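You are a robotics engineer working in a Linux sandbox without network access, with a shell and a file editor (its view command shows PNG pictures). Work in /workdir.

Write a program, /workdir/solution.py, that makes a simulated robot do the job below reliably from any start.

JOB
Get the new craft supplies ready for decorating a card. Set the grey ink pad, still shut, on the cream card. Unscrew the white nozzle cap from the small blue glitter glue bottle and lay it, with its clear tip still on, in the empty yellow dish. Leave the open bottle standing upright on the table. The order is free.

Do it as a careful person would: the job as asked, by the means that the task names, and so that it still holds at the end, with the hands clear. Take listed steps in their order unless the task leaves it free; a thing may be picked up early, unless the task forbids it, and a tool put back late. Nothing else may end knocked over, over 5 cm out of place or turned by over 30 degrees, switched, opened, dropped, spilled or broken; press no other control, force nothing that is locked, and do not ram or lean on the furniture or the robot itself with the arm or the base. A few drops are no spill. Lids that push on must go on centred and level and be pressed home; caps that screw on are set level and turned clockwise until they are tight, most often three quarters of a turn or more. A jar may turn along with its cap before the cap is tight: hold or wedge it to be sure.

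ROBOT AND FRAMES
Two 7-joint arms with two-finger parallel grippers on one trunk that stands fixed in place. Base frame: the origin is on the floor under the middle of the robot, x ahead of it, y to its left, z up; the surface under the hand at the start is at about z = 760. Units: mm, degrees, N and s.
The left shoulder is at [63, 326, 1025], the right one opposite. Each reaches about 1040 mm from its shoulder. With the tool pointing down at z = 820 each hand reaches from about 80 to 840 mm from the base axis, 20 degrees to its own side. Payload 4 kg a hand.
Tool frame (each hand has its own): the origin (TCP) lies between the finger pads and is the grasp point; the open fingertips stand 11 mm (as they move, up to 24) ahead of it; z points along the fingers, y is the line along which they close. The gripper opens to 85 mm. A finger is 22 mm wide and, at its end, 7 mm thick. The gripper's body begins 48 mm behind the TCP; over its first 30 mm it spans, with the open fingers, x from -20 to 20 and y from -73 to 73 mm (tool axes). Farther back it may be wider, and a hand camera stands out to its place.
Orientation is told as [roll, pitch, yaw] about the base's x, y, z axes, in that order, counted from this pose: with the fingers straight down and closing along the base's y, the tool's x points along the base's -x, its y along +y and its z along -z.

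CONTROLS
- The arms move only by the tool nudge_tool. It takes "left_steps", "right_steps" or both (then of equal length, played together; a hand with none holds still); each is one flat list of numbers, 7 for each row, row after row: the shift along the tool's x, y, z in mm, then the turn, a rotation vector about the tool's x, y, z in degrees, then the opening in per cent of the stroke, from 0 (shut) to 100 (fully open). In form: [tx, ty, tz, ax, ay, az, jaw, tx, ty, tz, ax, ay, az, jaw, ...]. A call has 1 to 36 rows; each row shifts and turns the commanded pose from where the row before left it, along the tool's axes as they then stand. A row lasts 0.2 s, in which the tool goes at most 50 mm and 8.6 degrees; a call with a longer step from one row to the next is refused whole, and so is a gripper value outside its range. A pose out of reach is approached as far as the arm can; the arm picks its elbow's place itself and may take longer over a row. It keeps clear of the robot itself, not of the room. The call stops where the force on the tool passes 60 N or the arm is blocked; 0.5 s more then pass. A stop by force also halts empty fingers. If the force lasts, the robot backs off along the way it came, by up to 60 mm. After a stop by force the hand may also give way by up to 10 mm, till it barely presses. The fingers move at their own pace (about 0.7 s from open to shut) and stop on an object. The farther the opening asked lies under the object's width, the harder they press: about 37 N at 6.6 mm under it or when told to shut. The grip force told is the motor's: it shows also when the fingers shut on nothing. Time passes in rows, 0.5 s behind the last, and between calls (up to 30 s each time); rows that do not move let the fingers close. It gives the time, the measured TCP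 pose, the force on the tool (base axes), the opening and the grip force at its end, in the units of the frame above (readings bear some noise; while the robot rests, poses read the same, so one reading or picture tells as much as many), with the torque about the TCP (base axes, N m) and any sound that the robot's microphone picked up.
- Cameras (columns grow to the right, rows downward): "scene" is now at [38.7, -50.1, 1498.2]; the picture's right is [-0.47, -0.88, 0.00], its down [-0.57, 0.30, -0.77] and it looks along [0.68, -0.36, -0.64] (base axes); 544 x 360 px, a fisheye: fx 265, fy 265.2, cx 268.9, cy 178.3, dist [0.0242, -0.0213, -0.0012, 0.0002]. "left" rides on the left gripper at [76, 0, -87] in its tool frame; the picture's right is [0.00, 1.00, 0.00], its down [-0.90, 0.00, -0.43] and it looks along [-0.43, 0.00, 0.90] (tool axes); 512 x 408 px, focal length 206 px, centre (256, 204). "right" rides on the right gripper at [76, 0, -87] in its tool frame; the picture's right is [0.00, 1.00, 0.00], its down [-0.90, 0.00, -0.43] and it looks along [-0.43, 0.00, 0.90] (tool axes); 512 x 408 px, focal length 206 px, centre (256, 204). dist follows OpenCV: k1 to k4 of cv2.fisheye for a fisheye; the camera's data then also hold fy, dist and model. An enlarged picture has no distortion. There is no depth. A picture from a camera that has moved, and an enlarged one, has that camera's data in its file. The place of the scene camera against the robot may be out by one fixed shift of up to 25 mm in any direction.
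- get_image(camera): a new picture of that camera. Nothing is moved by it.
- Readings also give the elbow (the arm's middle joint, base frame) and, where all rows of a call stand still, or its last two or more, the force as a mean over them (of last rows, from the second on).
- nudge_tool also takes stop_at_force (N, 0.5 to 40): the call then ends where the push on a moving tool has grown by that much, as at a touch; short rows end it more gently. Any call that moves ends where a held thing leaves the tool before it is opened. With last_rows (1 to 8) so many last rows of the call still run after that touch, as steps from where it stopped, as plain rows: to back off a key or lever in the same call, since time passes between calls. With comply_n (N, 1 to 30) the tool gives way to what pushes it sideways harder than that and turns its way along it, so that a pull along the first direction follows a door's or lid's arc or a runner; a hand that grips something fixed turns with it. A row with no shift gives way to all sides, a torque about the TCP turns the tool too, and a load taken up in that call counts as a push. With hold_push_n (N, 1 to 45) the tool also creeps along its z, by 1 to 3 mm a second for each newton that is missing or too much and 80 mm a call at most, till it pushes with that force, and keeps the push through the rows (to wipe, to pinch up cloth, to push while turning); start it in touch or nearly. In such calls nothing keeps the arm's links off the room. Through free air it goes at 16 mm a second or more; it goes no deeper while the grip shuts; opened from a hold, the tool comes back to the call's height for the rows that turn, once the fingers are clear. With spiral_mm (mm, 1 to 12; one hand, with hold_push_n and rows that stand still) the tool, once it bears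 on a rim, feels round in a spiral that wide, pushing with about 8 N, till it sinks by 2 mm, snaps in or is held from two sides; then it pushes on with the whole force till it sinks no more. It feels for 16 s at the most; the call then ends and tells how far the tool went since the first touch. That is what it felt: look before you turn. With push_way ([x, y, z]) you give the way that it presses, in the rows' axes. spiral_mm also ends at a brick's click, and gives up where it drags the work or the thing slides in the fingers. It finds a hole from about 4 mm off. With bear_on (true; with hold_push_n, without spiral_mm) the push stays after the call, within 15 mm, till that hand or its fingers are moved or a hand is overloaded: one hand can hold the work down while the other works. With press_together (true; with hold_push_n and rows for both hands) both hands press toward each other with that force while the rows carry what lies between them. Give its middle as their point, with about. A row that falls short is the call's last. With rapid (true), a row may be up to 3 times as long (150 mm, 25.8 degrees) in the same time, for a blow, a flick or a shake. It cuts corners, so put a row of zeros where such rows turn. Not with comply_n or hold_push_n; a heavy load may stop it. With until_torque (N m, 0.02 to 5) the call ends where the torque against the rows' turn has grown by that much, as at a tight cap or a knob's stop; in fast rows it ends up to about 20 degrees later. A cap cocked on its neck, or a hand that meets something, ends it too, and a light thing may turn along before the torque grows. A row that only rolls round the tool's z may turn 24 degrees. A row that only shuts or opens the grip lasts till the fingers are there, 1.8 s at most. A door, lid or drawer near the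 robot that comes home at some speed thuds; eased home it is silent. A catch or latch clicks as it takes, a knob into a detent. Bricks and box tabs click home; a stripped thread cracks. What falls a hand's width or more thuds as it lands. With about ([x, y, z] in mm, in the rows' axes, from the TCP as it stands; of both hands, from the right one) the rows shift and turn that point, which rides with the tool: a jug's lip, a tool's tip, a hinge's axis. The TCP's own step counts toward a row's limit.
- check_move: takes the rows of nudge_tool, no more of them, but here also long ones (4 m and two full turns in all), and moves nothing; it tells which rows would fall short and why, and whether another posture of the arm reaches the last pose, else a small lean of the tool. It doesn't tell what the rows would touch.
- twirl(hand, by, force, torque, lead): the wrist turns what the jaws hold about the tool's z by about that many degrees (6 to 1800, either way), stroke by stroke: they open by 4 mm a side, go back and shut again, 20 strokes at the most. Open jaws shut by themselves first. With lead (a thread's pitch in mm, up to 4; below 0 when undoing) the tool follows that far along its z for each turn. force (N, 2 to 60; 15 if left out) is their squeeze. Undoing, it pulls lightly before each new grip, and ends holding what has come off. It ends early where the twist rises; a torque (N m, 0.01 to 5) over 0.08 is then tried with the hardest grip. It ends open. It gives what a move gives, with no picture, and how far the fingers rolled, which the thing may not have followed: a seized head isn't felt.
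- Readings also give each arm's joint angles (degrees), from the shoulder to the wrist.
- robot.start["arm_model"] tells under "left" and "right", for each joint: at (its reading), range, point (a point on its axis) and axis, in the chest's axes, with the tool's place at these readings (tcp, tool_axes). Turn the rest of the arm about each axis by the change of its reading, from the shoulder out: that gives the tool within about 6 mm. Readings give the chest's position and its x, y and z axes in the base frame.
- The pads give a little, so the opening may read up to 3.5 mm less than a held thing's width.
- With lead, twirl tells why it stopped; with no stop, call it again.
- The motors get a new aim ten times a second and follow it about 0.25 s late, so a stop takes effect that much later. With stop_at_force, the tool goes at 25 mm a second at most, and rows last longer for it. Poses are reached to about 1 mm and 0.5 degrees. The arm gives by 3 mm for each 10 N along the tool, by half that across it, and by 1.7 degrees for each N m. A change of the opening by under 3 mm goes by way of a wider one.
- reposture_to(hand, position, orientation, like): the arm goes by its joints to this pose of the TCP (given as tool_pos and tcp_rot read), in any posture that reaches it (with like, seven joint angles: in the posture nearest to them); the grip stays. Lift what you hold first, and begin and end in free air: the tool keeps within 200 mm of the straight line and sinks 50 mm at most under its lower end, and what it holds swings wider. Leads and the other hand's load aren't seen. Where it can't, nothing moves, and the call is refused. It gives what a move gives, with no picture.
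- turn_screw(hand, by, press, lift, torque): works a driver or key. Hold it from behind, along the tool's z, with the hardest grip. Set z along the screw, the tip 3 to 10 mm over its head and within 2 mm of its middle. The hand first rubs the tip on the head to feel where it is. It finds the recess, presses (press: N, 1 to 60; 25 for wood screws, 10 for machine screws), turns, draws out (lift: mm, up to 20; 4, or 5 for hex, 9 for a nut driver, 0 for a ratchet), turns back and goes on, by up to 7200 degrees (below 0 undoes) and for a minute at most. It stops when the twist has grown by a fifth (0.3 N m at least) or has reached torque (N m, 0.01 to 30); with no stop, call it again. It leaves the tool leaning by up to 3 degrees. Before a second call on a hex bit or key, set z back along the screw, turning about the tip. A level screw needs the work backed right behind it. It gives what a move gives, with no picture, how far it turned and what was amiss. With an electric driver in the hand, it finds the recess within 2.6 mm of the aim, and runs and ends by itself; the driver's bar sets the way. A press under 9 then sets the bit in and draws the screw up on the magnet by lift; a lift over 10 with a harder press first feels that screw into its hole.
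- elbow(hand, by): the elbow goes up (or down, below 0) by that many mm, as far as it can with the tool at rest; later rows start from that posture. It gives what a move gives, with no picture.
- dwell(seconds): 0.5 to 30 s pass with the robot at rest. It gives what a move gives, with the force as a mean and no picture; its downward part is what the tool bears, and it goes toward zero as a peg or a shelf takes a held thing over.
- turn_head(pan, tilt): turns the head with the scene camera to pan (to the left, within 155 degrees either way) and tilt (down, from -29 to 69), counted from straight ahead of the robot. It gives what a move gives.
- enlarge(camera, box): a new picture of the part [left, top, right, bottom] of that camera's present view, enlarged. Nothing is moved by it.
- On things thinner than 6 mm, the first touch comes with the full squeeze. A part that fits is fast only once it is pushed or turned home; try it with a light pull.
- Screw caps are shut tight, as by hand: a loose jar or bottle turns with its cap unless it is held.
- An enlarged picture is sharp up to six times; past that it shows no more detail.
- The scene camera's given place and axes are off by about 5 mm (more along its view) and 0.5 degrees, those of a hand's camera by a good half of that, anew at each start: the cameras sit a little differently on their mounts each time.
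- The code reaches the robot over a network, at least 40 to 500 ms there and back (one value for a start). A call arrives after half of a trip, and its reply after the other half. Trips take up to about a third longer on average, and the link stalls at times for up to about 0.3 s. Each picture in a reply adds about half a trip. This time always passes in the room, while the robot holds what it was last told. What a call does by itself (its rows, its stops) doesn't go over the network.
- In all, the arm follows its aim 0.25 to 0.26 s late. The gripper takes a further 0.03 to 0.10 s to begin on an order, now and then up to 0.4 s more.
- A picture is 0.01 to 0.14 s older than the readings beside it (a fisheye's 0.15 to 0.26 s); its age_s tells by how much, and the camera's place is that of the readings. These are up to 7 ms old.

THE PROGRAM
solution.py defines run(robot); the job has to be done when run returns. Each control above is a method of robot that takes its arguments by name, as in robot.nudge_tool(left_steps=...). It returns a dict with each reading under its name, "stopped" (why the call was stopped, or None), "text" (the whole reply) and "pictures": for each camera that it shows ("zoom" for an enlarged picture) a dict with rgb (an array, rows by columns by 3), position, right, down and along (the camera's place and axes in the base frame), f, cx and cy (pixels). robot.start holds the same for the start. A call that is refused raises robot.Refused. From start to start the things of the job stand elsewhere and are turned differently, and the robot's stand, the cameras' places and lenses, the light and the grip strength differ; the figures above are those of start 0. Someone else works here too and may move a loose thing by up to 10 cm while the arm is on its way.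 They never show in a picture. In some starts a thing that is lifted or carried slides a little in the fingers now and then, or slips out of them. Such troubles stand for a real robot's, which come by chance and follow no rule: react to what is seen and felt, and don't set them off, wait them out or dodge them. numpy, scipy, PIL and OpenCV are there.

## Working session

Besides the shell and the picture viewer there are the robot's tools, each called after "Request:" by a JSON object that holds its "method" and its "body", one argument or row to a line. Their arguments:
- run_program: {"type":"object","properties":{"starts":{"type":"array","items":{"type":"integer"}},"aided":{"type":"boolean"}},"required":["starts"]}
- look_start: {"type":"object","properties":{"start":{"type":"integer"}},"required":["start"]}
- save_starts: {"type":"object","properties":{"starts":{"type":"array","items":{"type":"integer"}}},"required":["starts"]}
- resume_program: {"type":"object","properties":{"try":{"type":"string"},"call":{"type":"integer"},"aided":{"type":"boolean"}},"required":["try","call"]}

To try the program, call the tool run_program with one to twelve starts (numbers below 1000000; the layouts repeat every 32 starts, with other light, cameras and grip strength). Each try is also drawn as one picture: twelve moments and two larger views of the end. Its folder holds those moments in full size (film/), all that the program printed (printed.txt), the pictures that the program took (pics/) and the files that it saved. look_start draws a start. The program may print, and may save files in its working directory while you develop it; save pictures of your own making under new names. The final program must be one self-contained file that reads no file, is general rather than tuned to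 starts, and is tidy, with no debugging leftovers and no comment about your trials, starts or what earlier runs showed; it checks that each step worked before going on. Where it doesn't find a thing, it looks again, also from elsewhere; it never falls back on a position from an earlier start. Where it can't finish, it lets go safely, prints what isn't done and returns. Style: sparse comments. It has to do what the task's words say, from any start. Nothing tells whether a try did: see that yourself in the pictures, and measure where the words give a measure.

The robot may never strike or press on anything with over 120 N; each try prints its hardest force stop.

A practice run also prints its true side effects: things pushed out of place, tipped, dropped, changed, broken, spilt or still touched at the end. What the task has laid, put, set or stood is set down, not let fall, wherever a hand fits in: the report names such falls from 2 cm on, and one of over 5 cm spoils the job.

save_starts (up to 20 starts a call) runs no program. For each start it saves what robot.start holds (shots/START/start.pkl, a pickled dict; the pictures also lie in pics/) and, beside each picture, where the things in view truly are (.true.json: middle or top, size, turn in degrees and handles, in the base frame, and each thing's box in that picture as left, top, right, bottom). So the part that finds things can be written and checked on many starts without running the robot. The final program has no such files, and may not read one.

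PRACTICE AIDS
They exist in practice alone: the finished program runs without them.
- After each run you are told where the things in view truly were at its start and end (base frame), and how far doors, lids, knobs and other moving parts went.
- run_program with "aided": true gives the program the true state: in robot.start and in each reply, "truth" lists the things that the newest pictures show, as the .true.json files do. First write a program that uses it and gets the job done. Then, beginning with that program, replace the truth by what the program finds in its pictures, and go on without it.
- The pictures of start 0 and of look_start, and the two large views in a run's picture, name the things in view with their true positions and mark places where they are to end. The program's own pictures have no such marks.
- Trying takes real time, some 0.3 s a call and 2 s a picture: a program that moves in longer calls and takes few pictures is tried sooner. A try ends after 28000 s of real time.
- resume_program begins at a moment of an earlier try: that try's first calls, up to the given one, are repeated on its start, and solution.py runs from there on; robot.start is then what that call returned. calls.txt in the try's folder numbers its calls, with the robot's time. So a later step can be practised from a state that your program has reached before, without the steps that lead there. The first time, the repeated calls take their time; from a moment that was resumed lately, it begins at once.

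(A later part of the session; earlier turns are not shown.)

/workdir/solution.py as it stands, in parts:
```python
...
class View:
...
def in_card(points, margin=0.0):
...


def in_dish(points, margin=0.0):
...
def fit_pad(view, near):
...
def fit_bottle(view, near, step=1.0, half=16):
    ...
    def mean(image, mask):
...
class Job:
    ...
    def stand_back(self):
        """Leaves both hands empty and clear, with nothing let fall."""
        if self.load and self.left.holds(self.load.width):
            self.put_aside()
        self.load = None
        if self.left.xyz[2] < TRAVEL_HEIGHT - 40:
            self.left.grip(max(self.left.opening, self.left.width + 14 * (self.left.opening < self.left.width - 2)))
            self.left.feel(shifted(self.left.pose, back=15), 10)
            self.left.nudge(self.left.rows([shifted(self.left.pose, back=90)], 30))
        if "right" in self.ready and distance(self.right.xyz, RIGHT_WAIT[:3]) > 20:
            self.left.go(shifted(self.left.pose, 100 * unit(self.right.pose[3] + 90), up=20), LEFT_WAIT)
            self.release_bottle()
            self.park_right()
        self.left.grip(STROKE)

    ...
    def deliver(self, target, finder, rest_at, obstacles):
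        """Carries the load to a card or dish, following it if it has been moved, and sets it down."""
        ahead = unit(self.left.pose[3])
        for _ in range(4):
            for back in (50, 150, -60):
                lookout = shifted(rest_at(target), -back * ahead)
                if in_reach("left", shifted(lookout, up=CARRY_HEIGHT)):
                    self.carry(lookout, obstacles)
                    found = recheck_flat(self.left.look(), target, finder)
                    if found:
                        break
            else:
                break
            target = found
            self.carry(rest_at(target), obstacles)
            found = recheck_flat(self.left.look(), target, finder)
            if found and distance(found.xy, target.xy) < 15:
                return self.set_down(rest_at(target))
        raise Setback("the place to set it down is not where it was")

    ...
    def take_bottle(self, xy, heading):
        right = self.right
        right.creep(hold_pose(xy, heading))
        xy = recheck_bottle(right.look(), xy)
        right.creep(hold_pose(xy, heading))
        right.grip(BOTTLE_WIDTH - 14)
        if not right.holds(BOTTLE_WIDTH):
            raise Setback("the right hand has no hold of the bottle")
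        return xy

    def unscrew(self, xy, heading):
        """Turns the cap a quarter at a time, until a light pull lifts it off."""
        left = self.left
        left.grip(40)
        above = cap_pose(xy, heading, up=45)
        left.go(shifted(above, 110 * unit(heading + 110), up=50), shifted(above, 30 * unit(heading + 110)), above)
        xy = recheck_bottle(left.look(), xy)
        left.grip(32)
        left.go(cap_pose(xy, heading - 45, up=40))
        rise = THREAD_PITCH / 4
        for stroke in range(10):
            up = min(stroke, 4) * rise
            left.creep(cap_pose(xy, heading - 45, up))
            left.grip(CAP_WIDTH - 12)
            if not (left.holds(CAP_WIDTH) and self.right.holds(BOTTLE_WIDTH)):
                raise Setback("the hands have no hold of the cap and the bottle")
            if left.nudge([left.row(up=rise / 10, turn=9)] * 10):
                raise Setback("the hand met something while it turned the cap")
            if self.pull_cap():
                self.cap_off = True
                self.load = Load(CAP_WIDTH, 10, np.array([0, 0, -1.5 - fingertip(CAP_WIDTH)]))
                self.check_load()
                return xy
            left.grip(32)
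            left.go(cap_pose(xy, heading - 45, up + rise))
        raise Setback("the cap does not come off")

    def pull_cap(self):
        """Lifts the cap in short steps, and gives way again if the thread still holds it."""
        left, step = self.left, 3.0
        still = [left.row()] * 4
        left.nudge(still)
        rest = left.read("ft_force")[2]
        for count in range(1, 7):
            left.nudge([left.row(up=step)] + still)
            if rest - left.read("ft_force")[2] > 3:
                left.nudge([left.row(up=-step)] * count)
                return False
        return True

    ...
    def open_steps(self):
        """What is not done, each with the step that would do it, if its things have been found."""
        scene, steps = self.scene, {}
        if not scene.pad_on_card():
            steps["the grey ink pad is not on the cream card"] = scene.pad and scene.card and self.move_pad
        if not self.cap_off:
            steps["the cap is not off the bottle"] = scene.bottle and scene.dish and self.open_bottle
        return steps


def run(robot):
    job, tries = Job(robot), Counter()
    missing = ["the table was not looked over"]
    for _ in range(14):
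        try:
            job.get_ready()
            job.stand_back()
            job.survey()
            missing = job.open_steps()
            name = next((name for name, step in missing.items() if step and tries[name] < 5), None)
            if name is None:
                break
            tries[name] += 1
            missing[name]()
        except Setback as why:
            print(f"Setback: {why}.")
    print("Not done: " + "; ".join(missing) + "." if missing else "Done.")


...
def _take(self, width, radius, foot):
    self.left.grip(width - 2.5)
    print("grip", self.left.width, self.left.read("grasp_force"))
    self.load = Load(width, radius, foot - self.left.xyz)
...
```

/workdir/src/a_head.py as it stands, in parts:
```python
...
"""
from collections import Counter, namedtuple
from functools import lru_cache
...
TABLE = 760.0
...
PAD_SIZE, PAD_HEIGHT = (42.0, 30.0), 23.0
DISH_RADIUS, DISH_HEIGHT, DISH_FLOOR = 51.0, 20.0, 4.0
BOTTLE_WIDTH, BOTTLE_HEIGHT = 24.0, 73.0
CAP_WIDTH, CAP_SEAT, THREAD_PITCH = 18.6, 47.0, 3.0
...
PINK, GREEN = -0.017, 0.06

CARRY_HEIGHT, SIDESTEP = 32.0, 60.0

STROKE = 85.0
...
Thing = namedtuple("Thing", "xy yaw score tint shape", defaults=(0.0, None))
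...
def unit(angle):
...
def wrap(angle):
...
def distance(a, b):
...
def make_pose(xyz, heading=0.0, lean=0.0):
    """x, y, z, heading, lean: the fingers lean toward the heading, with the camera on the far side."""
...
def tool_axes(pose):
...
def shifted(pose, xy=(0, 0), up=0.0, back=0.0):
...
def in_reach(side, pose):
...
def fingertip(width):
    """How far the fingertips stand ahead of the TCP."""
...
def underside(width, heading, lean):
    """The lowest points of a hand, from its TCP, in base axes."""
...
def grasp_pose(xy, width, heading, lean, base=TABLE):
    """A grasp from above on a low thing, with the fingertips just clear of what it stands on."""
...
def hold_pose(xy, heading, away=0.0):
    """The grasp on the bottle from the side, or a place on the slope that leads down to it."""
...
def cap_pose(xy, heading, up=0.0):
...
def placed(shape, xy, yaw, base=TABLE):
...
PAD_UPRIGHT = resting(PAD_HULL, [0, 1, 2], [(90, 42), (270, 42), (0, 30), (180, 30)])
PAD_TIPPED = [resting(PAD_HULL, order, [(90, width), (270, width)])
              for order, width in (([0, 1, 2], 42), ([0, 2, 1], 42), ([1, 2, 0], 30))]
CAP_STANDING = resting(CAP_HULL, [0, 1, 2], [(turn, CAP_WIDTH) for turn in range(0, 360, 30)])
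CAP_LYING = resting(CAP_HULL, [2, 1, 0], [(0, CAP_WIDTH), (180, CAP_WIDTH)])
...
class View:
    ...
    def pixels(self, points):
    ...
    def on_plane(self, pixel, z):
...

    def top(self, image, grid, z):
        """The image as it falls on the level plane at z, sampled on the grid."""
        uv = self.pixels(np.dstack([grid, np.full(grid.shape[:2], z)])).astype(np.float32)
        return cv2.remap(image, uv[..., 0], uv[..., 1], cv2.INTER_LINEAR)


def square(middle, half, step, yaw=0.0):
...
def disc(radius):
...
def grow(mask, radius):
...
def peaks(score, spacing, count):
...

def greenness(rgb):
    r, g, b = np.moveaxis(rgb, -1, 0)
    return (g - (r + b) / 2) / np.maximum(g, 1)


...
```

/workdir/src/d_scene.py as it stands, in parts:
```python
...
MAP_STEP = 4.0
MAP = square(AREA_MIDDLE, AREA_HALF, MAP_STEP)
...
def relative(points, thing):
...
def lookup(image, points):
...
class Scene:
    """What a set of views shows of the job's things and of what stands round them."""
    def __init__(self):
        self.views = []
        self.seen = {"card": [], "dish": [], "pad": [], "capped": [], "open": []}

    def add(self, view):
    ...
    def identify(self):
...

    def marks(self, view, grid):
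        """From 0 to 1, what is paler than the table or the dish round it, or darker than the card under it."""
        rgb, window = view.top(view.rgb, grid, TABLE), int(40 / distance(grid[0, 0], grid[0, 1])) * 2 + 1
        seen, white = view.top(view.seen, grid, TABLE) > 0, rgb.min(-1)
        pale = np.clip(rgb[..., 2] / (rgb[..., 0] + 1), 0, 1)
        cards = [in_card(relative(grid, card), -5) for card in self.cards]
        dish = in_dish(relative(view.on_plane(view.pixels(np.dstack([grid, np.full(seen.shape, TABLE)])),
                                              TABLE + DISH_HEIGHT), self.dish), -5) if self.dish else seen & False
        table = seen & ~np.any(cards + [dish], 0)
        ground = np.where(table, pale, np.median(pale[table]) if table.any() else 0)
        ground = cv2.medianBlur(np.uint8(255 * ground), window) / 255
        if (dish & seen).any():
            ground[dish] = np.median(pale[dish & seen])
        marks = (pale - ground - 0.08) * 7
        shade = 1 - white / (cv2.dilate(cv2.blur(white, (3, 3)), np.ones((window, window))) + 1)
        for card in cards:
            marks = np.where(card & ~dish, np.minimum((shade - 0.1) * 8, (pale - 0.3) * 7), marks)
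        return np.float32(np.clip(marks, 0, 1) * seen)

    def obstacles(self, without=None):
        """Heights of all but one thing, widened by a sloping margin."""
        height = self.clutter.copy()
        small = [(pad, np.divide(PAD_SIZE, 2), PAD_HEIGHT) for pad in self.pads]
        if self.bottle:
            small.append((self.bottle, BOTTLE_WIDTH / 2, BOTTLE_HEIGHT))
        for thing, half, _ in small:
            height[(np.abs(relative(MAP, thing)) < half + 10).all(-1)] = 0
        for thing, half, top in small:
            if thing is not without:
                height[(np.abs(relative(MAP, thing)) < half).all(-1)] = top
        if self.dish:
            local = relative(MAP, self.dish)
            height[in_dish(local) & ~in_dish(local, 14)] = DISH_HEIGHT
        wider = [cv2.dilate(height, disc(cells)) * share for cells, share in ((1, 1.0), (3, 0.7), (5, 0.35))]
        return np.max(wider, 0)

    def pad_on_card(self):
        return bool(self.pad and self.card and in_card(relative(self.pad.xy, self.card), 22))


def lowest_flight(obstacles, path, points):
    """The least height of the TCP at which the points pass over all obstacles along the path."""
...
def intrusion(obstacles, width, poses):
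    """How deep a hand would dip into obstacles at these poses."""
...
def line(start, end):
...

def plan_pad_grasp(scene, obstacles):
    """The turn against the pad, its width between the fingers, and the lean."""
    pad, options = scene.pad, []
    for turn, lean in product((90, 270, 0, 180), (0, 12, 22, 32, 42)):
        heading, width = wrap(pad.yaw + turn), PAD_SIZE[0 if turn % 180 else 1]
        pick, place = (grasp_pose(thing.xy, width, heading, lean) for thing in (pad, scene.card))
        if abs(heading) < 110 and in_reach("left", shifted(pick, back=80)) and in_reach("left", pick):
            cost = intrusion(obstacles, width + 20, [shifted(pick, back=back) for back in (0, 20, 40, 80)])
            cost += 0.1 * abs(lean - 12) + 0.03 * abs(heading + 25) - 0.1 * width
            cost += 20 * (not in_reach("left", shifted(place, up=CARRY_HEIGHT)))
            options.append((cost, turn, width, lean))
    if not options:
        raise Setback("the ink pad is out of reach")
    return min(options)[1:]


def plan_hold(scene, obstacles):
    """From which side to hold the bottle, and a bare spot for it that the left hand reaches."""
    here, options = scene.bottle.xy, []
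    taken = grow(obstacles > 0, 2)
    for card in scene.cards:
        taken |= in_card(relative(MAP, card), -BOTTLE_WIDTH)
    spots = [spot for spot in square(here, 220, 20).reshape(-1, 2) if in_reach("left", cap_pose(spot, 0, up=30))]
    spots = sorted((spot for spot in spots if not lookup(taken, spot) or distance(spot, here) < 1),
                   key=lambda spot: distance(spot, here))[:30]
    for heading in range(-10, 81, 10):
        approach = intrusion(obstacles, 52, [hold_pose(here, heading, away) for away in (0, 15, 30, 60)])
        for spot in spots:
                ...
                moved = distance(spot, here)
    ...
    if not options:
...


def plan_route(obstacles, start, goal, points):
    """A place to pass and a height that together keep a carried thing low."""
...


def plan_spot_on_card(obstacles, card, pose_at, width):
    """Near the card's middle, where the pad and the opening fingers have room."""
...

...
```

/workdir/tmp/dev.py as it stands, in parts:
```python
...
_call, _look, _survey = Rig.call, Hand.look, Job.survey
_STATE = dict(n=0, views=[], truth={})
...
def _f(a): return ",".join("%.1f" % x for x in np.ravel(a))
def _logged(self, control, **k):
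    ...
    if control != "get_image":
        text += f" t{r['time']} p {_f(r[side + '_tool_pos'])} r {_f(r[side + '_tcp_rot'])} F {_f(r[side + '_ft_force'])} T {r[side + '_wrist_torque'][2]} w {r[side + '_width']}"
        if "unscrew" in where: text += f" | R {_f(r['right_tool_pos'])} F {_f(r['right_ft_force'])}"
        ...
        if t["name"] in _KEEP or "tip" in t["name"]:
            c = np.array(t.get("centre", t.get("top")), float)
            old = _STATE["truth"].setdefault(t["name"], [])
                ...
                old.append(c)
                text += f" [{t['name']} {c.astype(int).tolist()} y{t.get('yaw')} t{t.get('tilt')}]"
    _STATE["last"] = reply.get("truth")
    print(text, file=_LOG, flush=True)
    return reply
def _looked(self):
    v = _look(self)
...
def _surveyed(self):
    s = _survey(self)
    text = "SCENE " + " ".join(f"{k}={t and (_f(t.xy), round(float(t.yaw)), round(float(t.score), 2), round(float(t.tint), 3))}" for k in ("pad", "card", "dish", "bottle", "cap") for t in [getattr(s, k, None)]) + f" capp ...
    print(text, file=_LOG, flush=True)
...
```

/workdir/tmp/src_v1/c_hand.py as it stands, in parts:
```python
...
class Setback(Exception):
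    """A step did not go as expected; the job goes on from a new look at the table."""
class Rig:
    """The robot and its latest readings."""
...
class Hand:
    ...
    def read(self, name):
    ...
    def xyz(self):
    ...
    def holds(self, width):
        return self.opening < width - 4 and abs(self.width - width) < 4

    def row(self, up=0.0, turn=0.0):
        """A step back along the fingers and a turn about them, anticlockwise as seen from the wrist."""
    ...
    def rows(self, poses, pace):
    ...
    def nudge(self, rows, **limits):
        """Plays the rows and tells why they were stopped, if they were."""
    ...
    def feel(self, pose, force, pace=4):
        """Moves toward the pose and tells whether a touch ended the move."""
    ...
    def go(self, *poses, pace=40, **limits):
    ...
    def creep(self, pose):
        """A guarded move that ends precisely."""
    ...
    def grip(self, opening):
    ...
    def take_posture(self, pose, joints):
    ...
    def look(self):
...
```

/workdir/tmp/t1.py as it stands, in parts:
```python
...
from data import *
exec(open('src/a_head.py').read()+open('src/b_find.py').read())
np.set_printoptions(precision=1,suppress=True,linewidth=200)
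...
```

View /workdir/tmp/a.png

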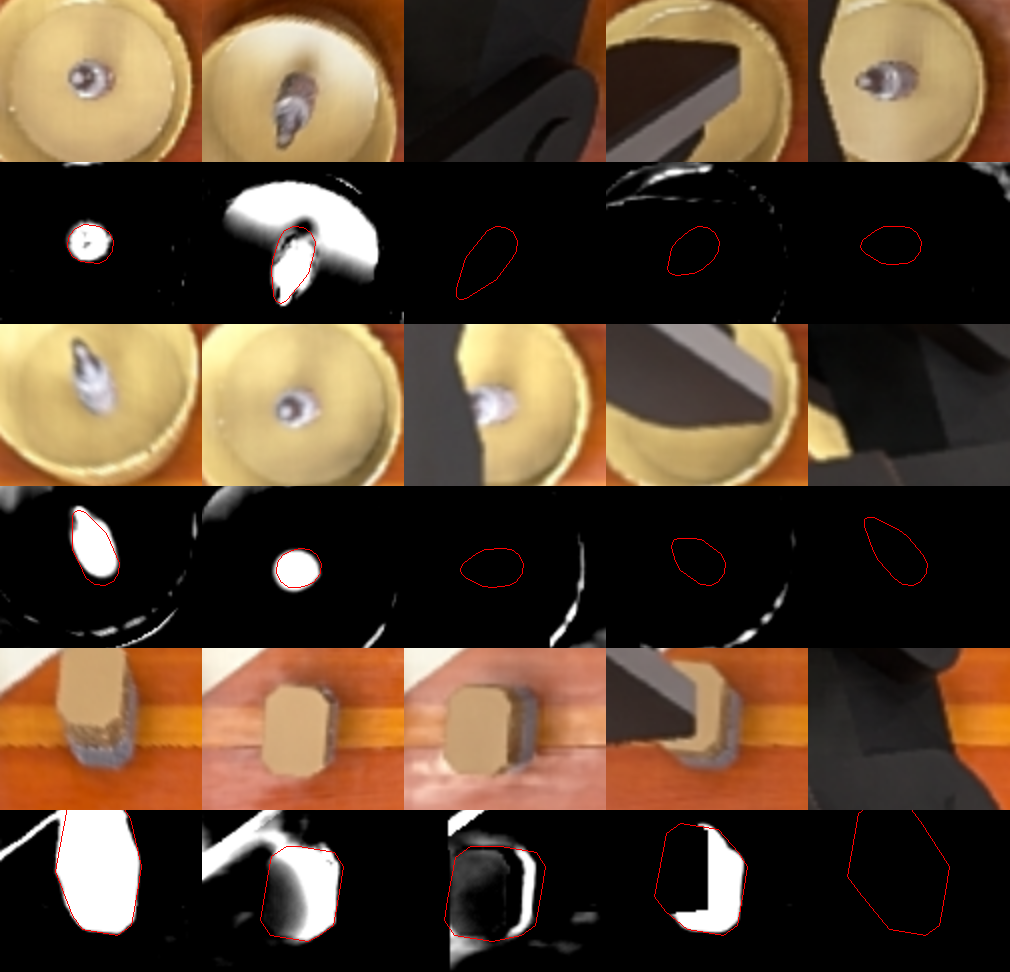

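```bash
cd /workdir && python - <<'E'
p='src/a_head.py';s=open(p).read()
s=s.replace('''def greenness(rgb):''','''def paleness(rgb):
    r, g, b = np.moveaxis(rgb, -1, 0)
    return 0.4 * np.clip(b / (r + 1), 0, 1) + 1.2 * np.clip(g / (r + 1) - 0.6, 0, 0.4)


def greenness(rgb):''')
s=s.replace('''CARRY_HEIGHT, SIDESTEP = 32.0, 60.0
''','''CARRY_HEIGHT, SIDESTEP = 30.0, 60.0
# How far under a thing's width the fingers are asked to close.
GENTLE, FIRM = 3.0, 12.0
# The hand's heading and its first and last lean when it turns the pad onto its next face.
TURN_HEADING, TURN_FROM, TURN_TO = -25, -15, 58
''')
s=s.replace('''    def top(self, image, grid, z):
        """The image as it falls on the level plane at z, sampled on the grid."""
        uv = self.pixels(np.dstack([grid, np.full(grid.shape[:2], z)])).astype(np.float32)
        return cv2.remap(image, uv[..., 0], uv[..., 1], cv2.INTER_LINEAR)
''','''    def grid_pixels(self, grid, z):
        return self.pixels(np.dstack([grid, np.full(grid.shape[:2], z)])).astype(np.float32)

    def top(self, image, grid, z):
        """The image as it falls on the level plane at z, sampled on the grid."""
        return cv2.remap(image, self.grid_pixels(grid, z), None, cv2.INTER_LINEAR)
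''')
open(p,'w').write(s)

p='src/c_hand.py';s=open(p).read()
s=s.replace('''        return self.opening < width - 4 and abs(self.width - width) < 4
''','''        return abs(self.width - width) < 4 and self.width > self.opening + 1.2 and self.read("grasp_force") > 2
''')
open(p,'w').write(s)

p='src/d_scene.py';s=open(p).read()
s=s.replace('''        self.views = []
        self.seen =''','''        self.views = []
        self.tipped_pad = self.cap = None
        self.seen =''')
a=s.index("    def marks(");b=s.index("        for thing, half, _ in small:")
s=s[:a]+'''    def marks(self, view, grid):
        """From 0 to 1, what is paler than the table or the dish round it, or darker than the card under it."""
        rgb, seen = view.top(view.rgb, grid, TABLE), view.top(view.seen, grid, TABLE) > 0
        white, pale, window = rgb.min(-1), paleness(rgb), int(40 / distance(grid[0, 0], grid[0, 1])) * 2 + 1
        card, dish = np.zeros((2, *seen.shape), bool)
        if self.dish:
            rim = view.on_plane(view.grid_pixels(grid, TABLE), TABLE + DISH_HEIGHT)
            dish = seen & in_dish(relative(rim, self.dish), -5)
        for thing in self.cards:
            card |= in_card(relative(grid, thing), -5) & ~dish
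        ground = cv2.medianBlur(np.uint8(255 * pale * ~(card | dish) * seen), window) / 255
        if dish.any():
            ground[dish] = np.median(pale[dish])
        shade = 1 - white / (cv2.dilate(cv2.blur(white, (3, 3)), np.ones((window, window))) + 1)
        marks = np.where(card, np.minimum(shade - 0.1, pale - 0.2), pale - ground - 0.07)
        return np.float32(np.clip(8 * marks, 0, 1) * seen)

    def novelties(self, before, near):
        """Places where something stands that was not there before, the likeliest first."""
        new = self.marked - cv2.dilate(before.marked, disc(1))
        rank = np.float32(new - np.linalg.norm(MAP - near, axis=-1) / 600)
        for thing in filter(None, self.pads + [self.bottle]):
            rank -= np.clip(1.5 - np.linalg.norm(MAP - thing.xy, axis=-1) / 26, 0, 1)
        rank[new < 0.35] = -9
        return [MAP[at] for at in peaks(rank, 40 / MAP_STEP, 4) if new[at] >= 0.35]

    def obstacles(self, without=None):
        """Heights of all but one thing, widened by a sloping margin."""
        height = self.clutter.copy()
        small = [(pad, np.divide(PAD_SIZE, 2), PAD_HEIGHT) for pad in self.pads]
        small += [(thing, thing.shape.points[:, :2].max(0), thing.shape.points[:, 2].max())
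                  for thing in (self.tipped_pad, self.cap) if thing]
        if self.bottle:
            small.append((self.bottle, BOTTLE_WIDTH / 2, BOTTLE_HEIGHT))
'''+s[b:]
s=s.replace('''    def pad_on_card(self):
        return bool(self.pad and self.card and in_card(relative(self.pad.xy, self.card), 22))
''','''    def taken(self, obstacles):
        """Where the table is not bare."""
        return np.any([obstacles > 0] + [in_card(relative(MAP, card), -20) for card in self.cards], 0)

    def lies_in_dish(self, thing):
        return bool(thing and self.dish and in_dish(relative(thing.xy, self.dish), 16))

    def pad_on_card(self):
        return bool(self.pad and self.card and in_card(relative(self.pad.xy, self.card), 22)
                    and not self.lies_in_dish(self.pad))
''')
a=s.index("def plan_pad_grasp(");b=s.index("def plan_hold(")
s=s[:a]+'''def plan_grasp(thing, obstacles, goal, leans):
    """The turn against the thing, its width between the fingers, and the lean; earlier leans are preferred."""
    options = []
    for (turn, width), lean in product(thing.shape.grips, leans):
        heading = wrap(thing.yaw + turn)
        pick, place = (grasp_pose(xy, width, heading, lean) for xy in (thing.xy, goal))
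        if abs(heading) < 110 and in_reach("left", shifted(pick, back=80)) and in_reach("left", pick):
            cost = intrusion(obstacles, width + 20, [shifted(pick, back=back) for back in (0, 20, 40, 80)])
            cost += leans.index(lean) + 0.03 * abs(heading + 25) - 0.1 * width
            cost += 20 * (not in_reach("left", shifted(place, up=CARRY_HEIGHT)))
            options.append((cost, turn, width, lean))
    if not options:
        raise Setback("the thing is out of reach")
    return min(options)[1:]


def plan_free_spot(taken, near, cost):
    """A spot near by with bare table round it."""
    spots = square(near, 220, 20).reshape(-1, 2)
    spots = [spot for spot in spots if not lookup(taken, square(spot, 24, 8)).any()]
    return min(spots, key=lambda spot: cost(spot) + 0.02 * distance(spot, near), default=near)


'''+s[b:]
s=s.replace('''    taken = grow(obstacles > 0, 2)
    for card in scene.cards:
        taken |= in_card(relative(MAP, card), -BOTTLE_WIDTH)
''','''    taken = grow(scene.taken(obstacles), 2)
''')
a=s.index("def plan_route(");b=s.index("def plan_spot_on_card(")
s=s[:a]+'''def plan_route(obstacles, taken, start, goal, points):
    """A place to pass and a height that together keep a carried thing low and over the bare table."""
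    options, taken = [], grow(taken, 3)
    for via in square((start[:2] + goal[:2]) / 2, 240, 40).reshape(-1, 2):
        path = np.vstack([line(start[:2], via), line(via, goal[:2])])
        z = max(lowest_flight(obstacles, path, points) + 8, goal[2])
        if in_reach("left", np.array([*via, *goal[2:]])):
            options.append((z + 0.4 * len(path) + 0.6 * lookup(taken, path).sum(), z, *via))
    if not options or not in_reach("left", goal):
        raise Setback("the place is out of reach")
    best = min(options)
    return np.array(best[2:]), best[1]


'''+s[b:]
open(p,'w').write(s)
E
cat > src/e_job.py <<'E'


# ---------------------------------------------------------------- the job

LOOKOUTS = [make_pose((450, 270, 1010)), make_pose((430, -70, 1010)), make_pose((610, -70, 1010), 0, 22),
            make_pose((520, 100, 1010), 0, 10), make_pose((610, 250, 1010), 0, 22)]
MORE_LOOKOUTS = [make_pose((x, y, 930), 0, lean) for x, y, lean in
                 ((700, 160, 25), (680, -60, 30), (540, -120, 10), (540, 60, 0), (400, -120, 0), (380, 80, 0),
                  (380, 280, 0), (540, 300, 0))]
LEFT_WAIT, RIGHT_WAIT = make_pose((520, 330, 1010)), make_pose((640, -350, 1030), 10, 65)
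POSTURES = {"left": [-10, 20, -30, 95, 10, 70, -25], "right": [-10, 25, -15, 125, 0, -35, 5]}
TRAVEL_HEIGHT = TABLE + 180

# What the left hand holds: its width, its hull in the tool frame, and the heading and lean to set it down with.
Load = namedtuple("Load", "width points angles")


def recheck_bottle(view, xy):
    found = fit_bottle(view, xy)[0]
    capped, opened = fit_bottle(view, found.xy, 0.5, 3)
    if capped.score < max(0.3, opened.score) or distance(found.xy, xy) > 12:
        raise Setback("no capped bottle stands where it was")
    return capped.xy


def recheck_flat(view, thing, finder):
    found = [t for t in finder(view, thing.xy, 220) if distance(t.xy, thing.xy) < 130 and t.tint > PINK]
    return max(found, key=lambda t: t.score, default=None)


class Job:
    def __init__(self, robot):
        rig = Rig(robot)
        self.left, self.right = Hand(rig, "left"), Hand(rig, "right")
        self.ready = set()
        self.scene = self.first_scene = self.load = self.let_go_at = None
        self.cap_off = False

    # ---- looking

    def get_ready(self):
        for hand, pose in ((self.right, RIGHT_WAIT), (self.left, LOOKOUTS[0])):
            if hand.side not in self.ready:
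                try:
                    hand.take_posture(pose, POSTURES[hand.side])
                except Setback:
                    hand.go(shifted(hand.pose, (20, np.sign(pose[1]) * 60), up=20))
                    raise
                self.ready.add(hand.side)

    def survey(self):
        scene = Scene()
        self.look_from(scene, LOOKOUTS)
        self.scene, self.first_scene = scene, self.first_scene or scene
        if self.let_go_at is not None and not scene.pad:
            scene.tipped_pad = self.search(PAD_TIPPED)
        if not ((scene.pad or scene.tipped_pad) and scene.card and scene.dish and scene.bottle):
            self.look_from(scene, MORE_LOOKOUTS)
        if scene.card and not scene.pad_on_card() and scene.cards[-1].tint > scene.card.tint + PINK:
            self.look_from(scene, [make_pose((*card.xy - (50, 0), TRAVEL_HEIGHT - 30), 0, 15) for card in scene.cards])
        if self.cap_off:
            scene.cap = self.search([CAP_STANDING, CAP_LYING])

    def look_from(self, scene, poses):
        for pose in poses:
            if in_reach("left", pose):
                self.travel(pose)
                scene.add(self.left.look())
        scene.identify()

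    def look_round(self, spot):
        """Close views of a spot from three sides."""
        obstacles, views = self.scene.obstacles(), []
        for offset in ((-20, 60), (-100, 0), (-20, -60)):
            poses = (make_pose((*spot + offset, TABLE + 100), -10, lean) for lean in (0, 15, 30))
            pose = next((pose for pose in poses if in_reach("left", pose) and pose[0] > 200), None)
            if pose is not None:
                self.travel(shifted(pose, up=intrusion(obstacles, STROKE, [shifted(pose, up=-15)])))
                views.append(self.left.look())
        return views

    def search(self, shapes):
        """Looks closely at what is new on the table, until something has one of the shapes."""
        for spot in self.scene.novelties(self.first_scene, self.let_go_at):
            views, thing = self.look_round(spot), Thing(spot, 0, 0)
            for _ in range(2 if len(views) > 1 else 0):
                thing = fit_shapes(views, self.scene.marks, thing.xy, shapes, range(0, 360, 10))
            if thing.score > 0.45:
                return thing
        return None

    def recheck(self, thing):
        view = self.left.look()
        if thing.shape is PAD_UPRIGHT:
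            found = fit_pad(view, thing.xy)
            good = found.score > 0.55 and found.tint < GREEN and abs(wrap(found.yaw - thing.yaw)) < 15
        else:
            found = fit_shapes([view], self.scene.marks, thing.xy, [thing.shape], thing.yaw + np.arange(-9, 10, 3))
            good = found.score > 0.25
        if not good or distance(found.xy, thing.xy) > 12:
            raise Setback("the thing to pick up is not where it was")
        return found

    # ---- getting about

    def travel(self, pose):
        start = self.left.pose
        self.left.go(*(shifted(p, up=max(TRAVEL_HEIGHT - p[2], 0)) for p in (start, pose)), pose)

    def stand_back(self):
        """Leaves both hands empty and clear, with nothing let fall."""
        left, right = self.left, self.right
        right_at_work = "right" in self.ready and distance(right.xyz, RIGHT_WAIT[:3]) > 20
        if self.load and left.holds(self.load.width):
            if right_at_work:
                self.part_hands()
            self.put_aside()
        else:
            if self.load:
                self.load, self.let_go_at = None, left.xyz[:2]
            if left.xyz[2] < TABLE + 90:
                if left.read("grasp_force") > 2:
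                    left.grip(left.width + 14)
                left.feel(shifted(left.pose, back=15), 10)
                left.nudge(left.rows([shifted(left.pose, back=70)], 30))
            if right_at_work:
                self.travel(shifted(make_pose(left.xyz, *left.pose[3:]), 100 * unit(right.pose[3] + 90), up=20))
                self.release_bottle()
        left.grip(STROKE)

    # ---- carrying with the left hand

    def pick(self, thing, obstacles, goal, leans):
        left = self.left
        turn, width, lean = plan_grasp(thing, obstacles, goal, leans)
        base = TABLE + DISH_FLOOR * self.scene.lies_in_dish(thing)

        def grasp(back=0.0):
            return shifted(grasp_pose(thing.xy, width, wrap(thing.yaw + turn), lean, base), back=back)

        left.grip(width + 20)
        self.travel(grasp(back=80))
        thing = self.recheck(thing)
        left.go(grasp(back=45), pace=15)
        left.creep(grasp())
        thing = self.recheck(thing)
        left.creep(grasp())
        self.take(width, placed(thing.shape, thing.xy, thing.yaw, base), grasp()[3:])

    def take(self, width, hull, angles):
        self.left.grip(width - GENTLE)
        self.load = Load(width, (hull - self.left.xyz) @ self.left.axes, angles)
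        self.check_load()

    def check_load(self):
        if not self.left.holds(self.load.width):
            raise Setback(f"the fingers, {self.left.width:.0f} mm apart, have no hold of the thing")

    def load_hull(self):
        """The load's hull from the TCP, in base axes, as it is to be set down."""
        return self.load.points @ tool_axes(make_pose((0, 0, 0), *self.load.angles)).T

    def rest_pose(self, xy, base=TABLE):
        """Where the left hand is when its load rests at xy."""
        hull = self.load_hull()
        return make_pose((*xy - hull[:, :2].mean(0), base - hull[:, 2].min()), *self.load.angles)

    def carry(self, rest, obstacles):
        start, goal = self.left.pose, shifted(rest, up=CARRY_HEIGHT)
        points = np.vstack([underside(round(self.load.width), *np.rint(goal[3:])), self.load_hull()])
        via, z = plan_route(obstacles, self.scene.taken(obstacles), start, goal, points)
        self.left.go(make_pose((*start[:2], z), *start[3:]),
                     *(make_pose((*xy, z), *goal[3:]) for xy in (start[:2], via, goal[:2])), pace=14)
        self.check_load()

    def deliver(self, target, finder, rest_at, obstacles):
        """Carries the load to a card or dish, following it if it has been moved, and sets it down."""
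        ahead = unit(self.load.angles[0])
        for attempt in range(4):
            for back in (50, 150, -60):
                lookout = shifted(rest_at(target), -back * ahead)
                if in_reach("left", shifted(lookout, up=CARRY_HEIGHT)):
                    self.carry(lookout, obstacles)
                    found = recheck_flat(self.left.look(), target, finder)
                    if found:
                        break
            else:
                break
            steady, target = attempt > 0 and distance(found.xy, target.xy) < 8, found
            self.carry(rest_at(target), obstacles)
            found = recheck_flat(self.left.look(), target, finder)
            if distance(found.xy, target.xy) < 15 if found else steady:
                return self.set_down(rest_at(target))
        raise Setback("the place to set it down is not where it was")

    def set_down(self, rest):
        left = self.left
        for force in (3, 5, 8):
            left.feel(shifted(rest, up=-8), force, pace=3)
            if left.xyz[2] < rest[2] + 6 or not left.holds(self.load.width):
                break
        left.grip(self.load.width + 16)
        self.load, self.let_go_at = None, left.xyz[:2]
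        left.go(shifted(left.pose, back=80), pace=20)

    def put_aside(self, poses_at=lambda spot: []):
        """Sets the load down on the bare table, where the hand has room for these poses too."""
        obstacles = self.scene.obstacles(without=self.lifted)

        def cost(spot):
            return sum(intrusion(obstacles, self.load.width + 20, [pose])
                       + 100 * (not in_reach("left", shifted(pose, back=80)) or not in_reach("left", pose))
                       for pose in [self.rest_pose(spot), *poses_at(spot)])

        rest = self.rest_pose(plan_free_spot(self.scene.taken(obstacles), self.left.xyz[:2], cost))
        self.carry(rest, obstacles)
        self.set_down(rest)

    # ---- the ink pad

    def move_pad(self):
        scene = self.scene
        self.lifted = scene.pad
        obstacles = scene.obstacles(without=scene.pad)
        self.pick(scene.pad, obstacles, scene.card.xy, (12, 22, 0, 32, 42))

        def rest_at(card):
            return self.rest_pose(plan_spot_on_card(obstacles, card, self.rest_pose, self.load.width))

        self.deliver(scene.card, find_cards, rest_at, obstacles)

    def turn_pad(self):
        """Turns the tipped pad onto its next face, or first moves it to where there is room for that."""
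        pad = self.lifted = self.scene.tipped_pad
        self.pick(pad, self.scene.obstacles(without=pad), pad.xy, (TURN_FROM, 0, 12, 22, 32, 42))
        lean = self.load.angles[1]
        self.load = self.load._replace(angles=(TURN_HEADING, TURN_TO if lean == TURN_FROM else lean))
        self.put_aside(lambda spot: [grasp_pose(spot + (15, -15), PAD_SIZE[0], TURN_HEADING, TURN_FROM)])

    # ---- the bottle and its cap

    def open_bottle(self):
        scene, right = self.scene, self.right
        xy = scene.bottle.xy
        heading, spot = plan_hold(scene, scene.obstacles(without=scene.bottle))
        self.travel(LEFT_WAIT)
        for away in (150, 60):
            right.go(hold_pose(xy, heading, away))
            xy = recheck_bottle(right.look(), xy)
        right.grip(52)
        right.go(hold_pose(xy, heading, 40), pace=10)
        xy = self.take_bottle(xy, heading)
        if distance(spot, scene.bottle.xy) > 1:
            right.go(shifted(right.pose, up=3), shifted(hold_pose(spot, heading), up=3), pace=10)
            right.feel(shifted(right.pose, up=-10), 3, pace=2)
            right.grip(52)
            xy = self.take_bottle(spot, heading)
        scene.bottle = scene.bottle._replace(xy=xy)
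        self.lifted = None
        self.unscrew(xy, heading)
        self.part_hands()
        self.lay_cap(scene.obstacles())

    def take_bottle(self, xy, heading):
        right = self.right
        right.creep(hold_pose(xy, heading))
        xy = recheck_bottle(right.look(), xy)
        right.creep(hold_pose(xy, heading))
        right.grip(BOTTLE_WIDTH - FIRM)
        if not right.holds(BOTTLE_WIDTH):
            raise Setback("the right hand has no hold of the bottle")
        return xy

    def unscrew(self, xy, heading):
        """Turns the cap a quarter at a time, until a light pull lifts it off."""
        left = self.left
        left.grip(40)
        above = cap_pose(xy, heading, up=45)
        left.go(shifted(above, 110 * unit(heading + 110), up=50), shifted(above, 30 * unit(heading + 110)), above)
        xy = recheck_bottle(left.look(), xy)
        left.grip(32)
        left.go(cap_pose(xy, heading - 45, up=40))
        rise = THREAD_PITCH / 4
        for stroke in range(10):
            up = min(stroke, 4) * rise
            left.creep(cap_pose(xy, heading - 45, up))
            left.grip(CAP_WIDTH - FIRM)
            if not (left.holds(CAP_WIDTH) and self.right.holds(BOTTLE_WIDTH)):
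                raise Setback("the hands have no hold of the cap and the bottle")
            if left.nudge([left.row(up=rise / 10, turn=9)] * 10):
                raise Setback("the hand met something while it turned the cap")
            if self.pull_cap():
                self.cap_off = True
                foot = left.xyz[2] - 1.5 - fingertip(CAP_WIDTH)
                return self.take(CAP_WIDTH, placed(CAP_STANDING, left.xyz[:2], 0, foot), (-20, 0))
            left.grip(32)
            left.go(cap_pose(xy, heading - 45, up + rise))
        raise Setback("the cap does not come off")

    def pull_cap(self):
        """Lifts the cap in short steps, and gives way again if the thread still holds it."""
        left, step = self.left, 3.0
        still = [left.row()] * 4
        left.nudge(still)
        rest = left.read("ft_force")[2]
        for count in range(1, 7):
            left.nudge([left.row(up=step)] + still)
            if rest - left.read("ft_force")[2] > 3:
                left.nudge([left.row(up=-step)] * count)
                return False
        return True

    def part_hands(self):
        self.left.go(shifted(self.left.pose, SIDESTEP * unit(self.right.pose[3] + 90)), pace=8)
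        self.release_bottle()

    def release_bottle(self):
        right = self.right
        if right.xyz[2] < TABLE + 60:
            if right.holds(BOTTLE_WIDTH):
                right.feel(shifted(right.pose, up=-8), 3, pace=2)
            right.grip(52)
            right.go(shifted(right.pose, -60 * unit(right.pose[3]), up=60), pace=15)
        pose = right.pose
        right.go(shifted(pose, -80 * unit(pose[3] + 30), up=max(TRAVEL_HEIGHT + 20 - pose[2], 0)), RIGHT_WAIT)
        right.grip(STROKE)

    def fetch_cap(self):
        cap = self.lifted = self.scene.cap
        obstacles = self.scene.obstacles(without=cap)
        self.pick(cap, obstacles, cap.xy, (0, 12, 22, 32, 42))
        self.load = self.load._replace(angles=(-20, 0))
        self.lay_cap(obstacles)

    def lay_cap(self, obstacles):
        self.check_load()
        self.deliver(self.scene.dish, find_dishes, lambda dish: self.rest_pose(dish.xy, TABLE + DISH_FLOOR), obstacles)

    # ---- what is left

    def open_steps(self):
        """What is not done, each with the step that would do it, if its things have been found."""
        scene, steps = self.scene, {}
        if scene.tipped_pad and not scene.pad:
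            steps["the grey ink pad has tipped over"] = self.turn_pad
        elif not scene.pad_on_card():
            steps["the grey ink pad is not on the cream card"] = scene.pad and scene.card and self.move_pad
        if not self.cap_off or scene.capped and not scene.cap:
            steps["the cap is not off the bottle"] = scene.bottle and scene.dish and self.open_bottle
        elif not scene.lies_in_dish(scene.cap):
            steps["the cap is not in the yellow dish"] = scene.cap and scene.dish and self.fetch_cap
        if not scene.bottle:
            steps["the bottle is not seen standing upright"] = None
        return steps


def run(robot):
    job, tries = Job(robot), Counter()
    missing = {"the table was not looked over": None}
    for _ in range(24):
        try:
            job.get_ready()
            job.stand_back()
            job.survey()
            missing = job.open_steps()
            # Where no step can be taken, the table gets one more look.
            name = next((name for name, step in missing.items() if step and tries[name] < 6), None)
            if name is None and (not missing or tries[None]):
                break
            tries[name] += 1
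            if name:
                missing[name]()
        except Setback as why:
            print(f"Setback: {why}.")
    with suppress(Setback):
        job.stand_back()
    print("Not done: " + "; ".join(missing) + "." if missing else "Done.")
E
sed -i 's/^from collections import Counter, namedtuple/&\nfrom contextlib import suppress/' src/a_head.py
sed -i 's/self.scene = self.first_scene = self.load = self.let_go_at = None/self.scene = self.first_scene = self.lifted = self.load = self.let_go_at = None/' src/e_job.py
python - <<'E'
p='/workdir/tmp/dev.py';s=open(p).read()
s=s.replace('''    s = _survey(self)
''','''    _survey(self); s = self.scene
''').replace('("pad", "card", "dish", "bottle", "cap")','("pad", "card", "dish", "bottle", "cap", "tipped_pad")').replace('''flush=True)
    return s
''','''flush=True)
''')
s=s.replace(''' w {r[side + '_width']}"''',''' w {r[side + '_width']} g {r[side + '_grasp_force']}"''')
s=s.replace("c = np.array(t.get(\"centre\", t.get(\"top\")), float)","c = np.array([*t.get(\"centre\", t.get(\"top\")), (t.get('tilt') or 0) / 5], float)").replace("c.astype(int).tolist()","c[:3].astype(int).tolist()")
s+='''
_fit_shapes = fit_shapes
def fit_shapes(views, marks, near, shapes, yaws):
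    t = _fit_shapes(views, marks, near, shapes, yaws)
    print("FIT", len(views), "near", _f(near), "->", _f(t.xy), round(float(t.yaw)), round(float(t.score), 2), [i for i, s in enumerate(PAD_TIPPED + [CAP_STANDING, CAP_LYING]) if s is t.shape], file=_LOG, flush=True)
    return t
'''
open(p,'w').write(s)
E
cat > tmp/exp2.py <<'E'

# dev: tip the pad on purpose once, and drop the cap on its side once
_move_pad, _lay = Job.move_pad, Job.lay_cap
def _mp(self):
    if not _STATE.get("tipped"):
        _STATE["tipped"] = True
        self.scene.tipped_pad = self.scene.pad
        self.lifted = pad = self.scene.pad
        self.pick(pad, self.scene.obstacles(without=pad), pad.xy, (12, 22, 32))
        self.load = self.load._replace(angles=(TURN_HEADING + 30, self.load.angles[1]))
        self.put_aside(lambda spot: [grasp_pose(spot + (15, -15), PAD_SIZE[0], TURN_HEADING, TURN_FROM)])
        self.stand_back(); self.survey()
        self.scene.tipped_pad = self.scene.pad
        return self.turn_pad()
    _move_pad(self)
def _lc(self, obstacles):
    if not _STATE.get("dropped"):
        _STATE["dropped"] = True
        self.load = self.load._replace(angles=(-20, 50))
        return self.put_aside(lambda spot: [])
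    _lay(self, obstacles)
Job.move_pad, Job.lay_cap = _mp, _lc
E
./build.sh tmp/dev.py tmp/exp2.py && python -m pyflakes solution.py 2>&1 | head
```

```text
1241 solution.py
python3.13: No module named pyflakes
```

Request:
{"method": "run_program", "body": {
  "starts": [26,27],
  "aided": true
}}

```text
start 26: the program ran to its end; ended at 777 s after 396 calls; force stops 0; side effects: glitter glue/cap tipped; picture: runs/015_start26/film.png
truly, at the start (base frame, mm): ink pad middle [680.0, 33.0, 769.0], turned -108.0 degrees; card blank middle [441.0, 57.0, 760.0], turned 118.0 degrees; glitter glue bottle middle [739.0, 52.0, 787.0], turned -32.0 degrees; sorting dish top [392.0, 166.0, 764.0], turned -49.0 degrees; beaded stick pin middle [568.0, 227.0, 812.0], turned -90.0 degrees; beaded stick pin middle [568.0, 257.0, 812.0], turned -90.0 degrees; beaded stick pin middle [568.0, 197.0, 812.0], turned -90.0 degrees; stick pin stand middle [552.0, 212.0, 780.0], turned -90.0 degrees; rubber stamp middle [545.0, 325.0, 774.0], turned -84.0 degrees; sorting dish middle [392.0, 166.0, 770.0], turned -49.0 degrees; rubber stamp middle [549.0, 373.0, 774.0], turned -98.0 degrees; ink pad lid middle [430.0, -150.0, 777.0], turned -90.0 degrees; flower charm middle [637.0, 252.0, 766.0], turned -61.0 degrees; ink pad middle [430.0, -150.0, 769.0], turned -90.0 degrees; leaf charm middle [644.0, 282.0, 765.0], turned -151.0 degrees; charm dish middle [655.0, 262.0, 770.0], turned -90.0 degrees
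truly, at the end (base frame, mm): ink pad middle [441.0, 56.0, 770.0], turned -112.0 degrees; card blank middle [441.0, 57.0, 760.0], turned 118.0 degrees; glitter glue bottle middle [687.0, 53.0, 787.0], turned -31.0 degrees; sorting dish top [392.0, 166.0, 764.0], turned -49.0 degrees; ink pad lid middle [441.0, 56.0, 778.0], turned -112.0 degrees; ink pad lid middle [430.0, -150.0, 777.0], turned -90.0 degrees; ink pad middle [430.0, -150.0, 769.0], turned -90.0 degrees; tassel chain middle [561.0, -147.0, 764.0], turned to 0.0 degrees (shut 0.0, open 75.0); tassel chain middle [557.0, -156.0, 764.0], turned to 0.0 degrees (shut 0.0, open 75.0); nozzle cap middle [396.0, 164.0, 773.0], turned 131.0 degrees; sorting dish middle [392.0, 166.0, 770.0], turned -49.0 degrees; tassel chain middle [555.0, -176.0, 764.0], turned to 0.0 degrees (shut 0.0, open 75.0); tassel pack lid middle [572.0, -187.0, 769.0], turned to -0.0 degrees (shut 0.0, open 168.0); tassel pack middle [590.0, -186.0, 762.0], turned -93.0 degrees; charm stand middle [558.0, -370.0, 826.0], turned -90.0 degrees; stick pin stand middle [552.0, 212.0, 780.0], turned -90.0 degrees
truly, parts that move: tassel pack lid turns from 0 (shut) to 168 (open) degrees: -0 at the start, -0 to -0 on the way, -0 at the end; tassel chain turns from 0 (shut) to 75 (open) degrees: 0 at the start, 0 to 0 on the way, 0 at the end; clasp swivel turns from 0 (shut) to 360 (open) degrees: 0 at the start, 0 to 0 on the way, 0 at the end; tassel chain turns from 0 (shut) to 75 (open) degrees: 0 at the start, 0 to 0 on the way, 0 at the end; tassel chain turns from 0 (shut) to 75 (open) degrees: 0 at the start, 0 to 0 on the way, 0 at the end; clasp gate turns from 0 (shut) to 32 (open) degrees: -0 at the start, -0 to -0 on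 the way, -0 at the end; tassel chain turns from 0 (shut) to 75 (open) degrees: 0 at the start, 0 to 0 on the way, 0 at the end; tassel chain turns from 0 (shut) to 75 (open) degrees: 0 at the start, 0 to 0 on the way, 0 at the end
Setback: the left hand did not get there: out of reach.
Setback: the left hand did not get there: out of reach.
Setback: the left hand did not get there: out of reach.
Setback: the left hand did not get there: out of reach.
Setback: the left hand did not get there: out of reach.
Setback: the left hand did not get there: out of reach.
Setback: the left hand did not get there: out of reach.
Not done: the cap is not in the yellow dish.

start 27: the program ran to its end; ended at 591 s after 294 calls; force stops 0; side effects: glitter glue/cap tipped; picture: runs/015_start27/film.png
truly, at the start (base frame, mm): ink pad middle [630.0, 33.0, 769.0], turned -108.0 degrees; card blank middle [392.0, -32.0, 760.0], turned 40.0 degrees; glitter glue bottle middle [689.0, 52.0, 787.0], turned -32.0 degrees; sorting dish top [400.0, 171.0, 764.0], turned -1.0 degrees; beaded stick pin middle [518.0, 227.0, 812.0], turned -90.0 degrees; beaded stick pin middle [518.0, 257.0, 812.0], turned -90.0 degrees; beaded stick pin middle [518.0, 197.0, 812.0], turned -90.0 degrees; tassel pack lid middle [522.0, -187.0, 769.0], turned to -0.0 degrees (shut 0.0, open 168.0); tassel chain middle [526.0, -157.0, 764.0], turned to 0.0 degrees (shut 0.0, open 75.0); tassel chain middle [529.0, -148.0, 764.0], turned to 0.0 degrees (shut 0.0, open 75.0); tassel chain middle [511.0, -147.0, 764.0], turned to 0.0 degrees (shut 0.0, open 75.0); tassel chain middle [507.0, -156.0, 764.0], turned to 0.0 degrees (shut 0.0, open 75.0); tassel chain middle [527.0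, -166.0, 764.0], turned to 0.0 degrees (shut 0.0, open 75.0); tassel chain middle [509.0, -165.0, 764.0], turned to 0.0 degrees (shut 0.0, open 75.0); tassel chain middle [524.0, -177.0, 764.0], turned to 0.0 degrees (shut 0.0, open 75.0); tassel chain middle [505.0, -176.0, 764.0], turned to 0.0 degrees (shut 0.0, open 75.0)
truly, at the end (base frame, mm): ink pad middle [391.0, -34.0, 770.0], turned -116.0 degrees; card blank middle [392.0, -32.0, 760.0], turned 40.0 degrees; glitter glue bottle middle [689.0, 52.0, 787.0], turned -32.0 degrees; sorting dish top [400.0, 171.0, 764.0], turned -1.0 degrees; ink pad lid middle [380.0, -150.0, 777.0], turned -90.0 degrees; ink pad middle [380.0, -150.0, 769.0], turned -90.0 degrees; ink pad lid middle [391.0, -34.0, 778.0], turned -116.0 degrees; tassel chain middle [507.0, -156.0, 764.0], turned to 0.0 degrees (shut 0.0, open 75.0); tassel chain middle [511.0, -147.0, 764.0], turned to 0.0 degrees (shut 0.0, open 75.0); tassel chain middle [505.0, -176.0, 764.0], turned to 0.0 degrees (shut 0.0, open 75.0); tassel chain middle [509.0, -165.0, 764.0], turned to 0.0 degrees (shut 0.0, open 75.0); tassel chain middle [507.0, -185.0, 764.0], turned to 0.0 degrees (shut 0.0, open 75.0); tassel chain middle [508.0, -195.0, 764.0], turned to 0.0 degrees (shut 0.0, open 75.0); tassel chain middle [505.0, -204.0, 764.0], turned to 0.0 degrees (shut 0.0, open 75.0); tassel chain middle [526.0, -157.0, 764.0], turned to 0.0 degrees (shut 0.0, open 75.0); tassel pack lid middle [522.0, -187.0, 769.0], turned to -0.0 degrees (shut 0.0, open 168.0)
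truly, parts that move: tassel pack lid turns from 0 (shut) to 168 (open) degrees: -0 at the start, -0 to -0 on the way, -0 at the end; tassel chain turns from 0 (shut) to 75 (open) degrees: 0 at the start, 0 to 0 on the way, 0 at the end; tassel chain turns from 0 (shut) to 75 (open) degrees: 0 at the start, 0 to 0 on the way, 0 at the end; tassel chain turns from 0 (shut) to 75 (open) degrees: 0 at the start, 0 to 0 on the way, 0 at the end; tassel chain turns from 0 (shut) to 75 (open) degrees: 0 at the start, 0 to 0 on the way, 0 at the end; tassel chain turns from 0 (shut) to 75 (open) degrees: 0 at the start, 0 to 0 on the way, 0 at the end; tassel chain turns from 0 (shut) to 75 (open) degrees: 0 at the start, 0 to 0 on the way, 0 at the end; tassel chain turns from 0 (shut) to 75 (open) degrees: 0 at the start, 0 to 0 on the way, 0 at the end
Not done: the grey ink pad is not on the cream card; the cap is not in the yellow dish.
```

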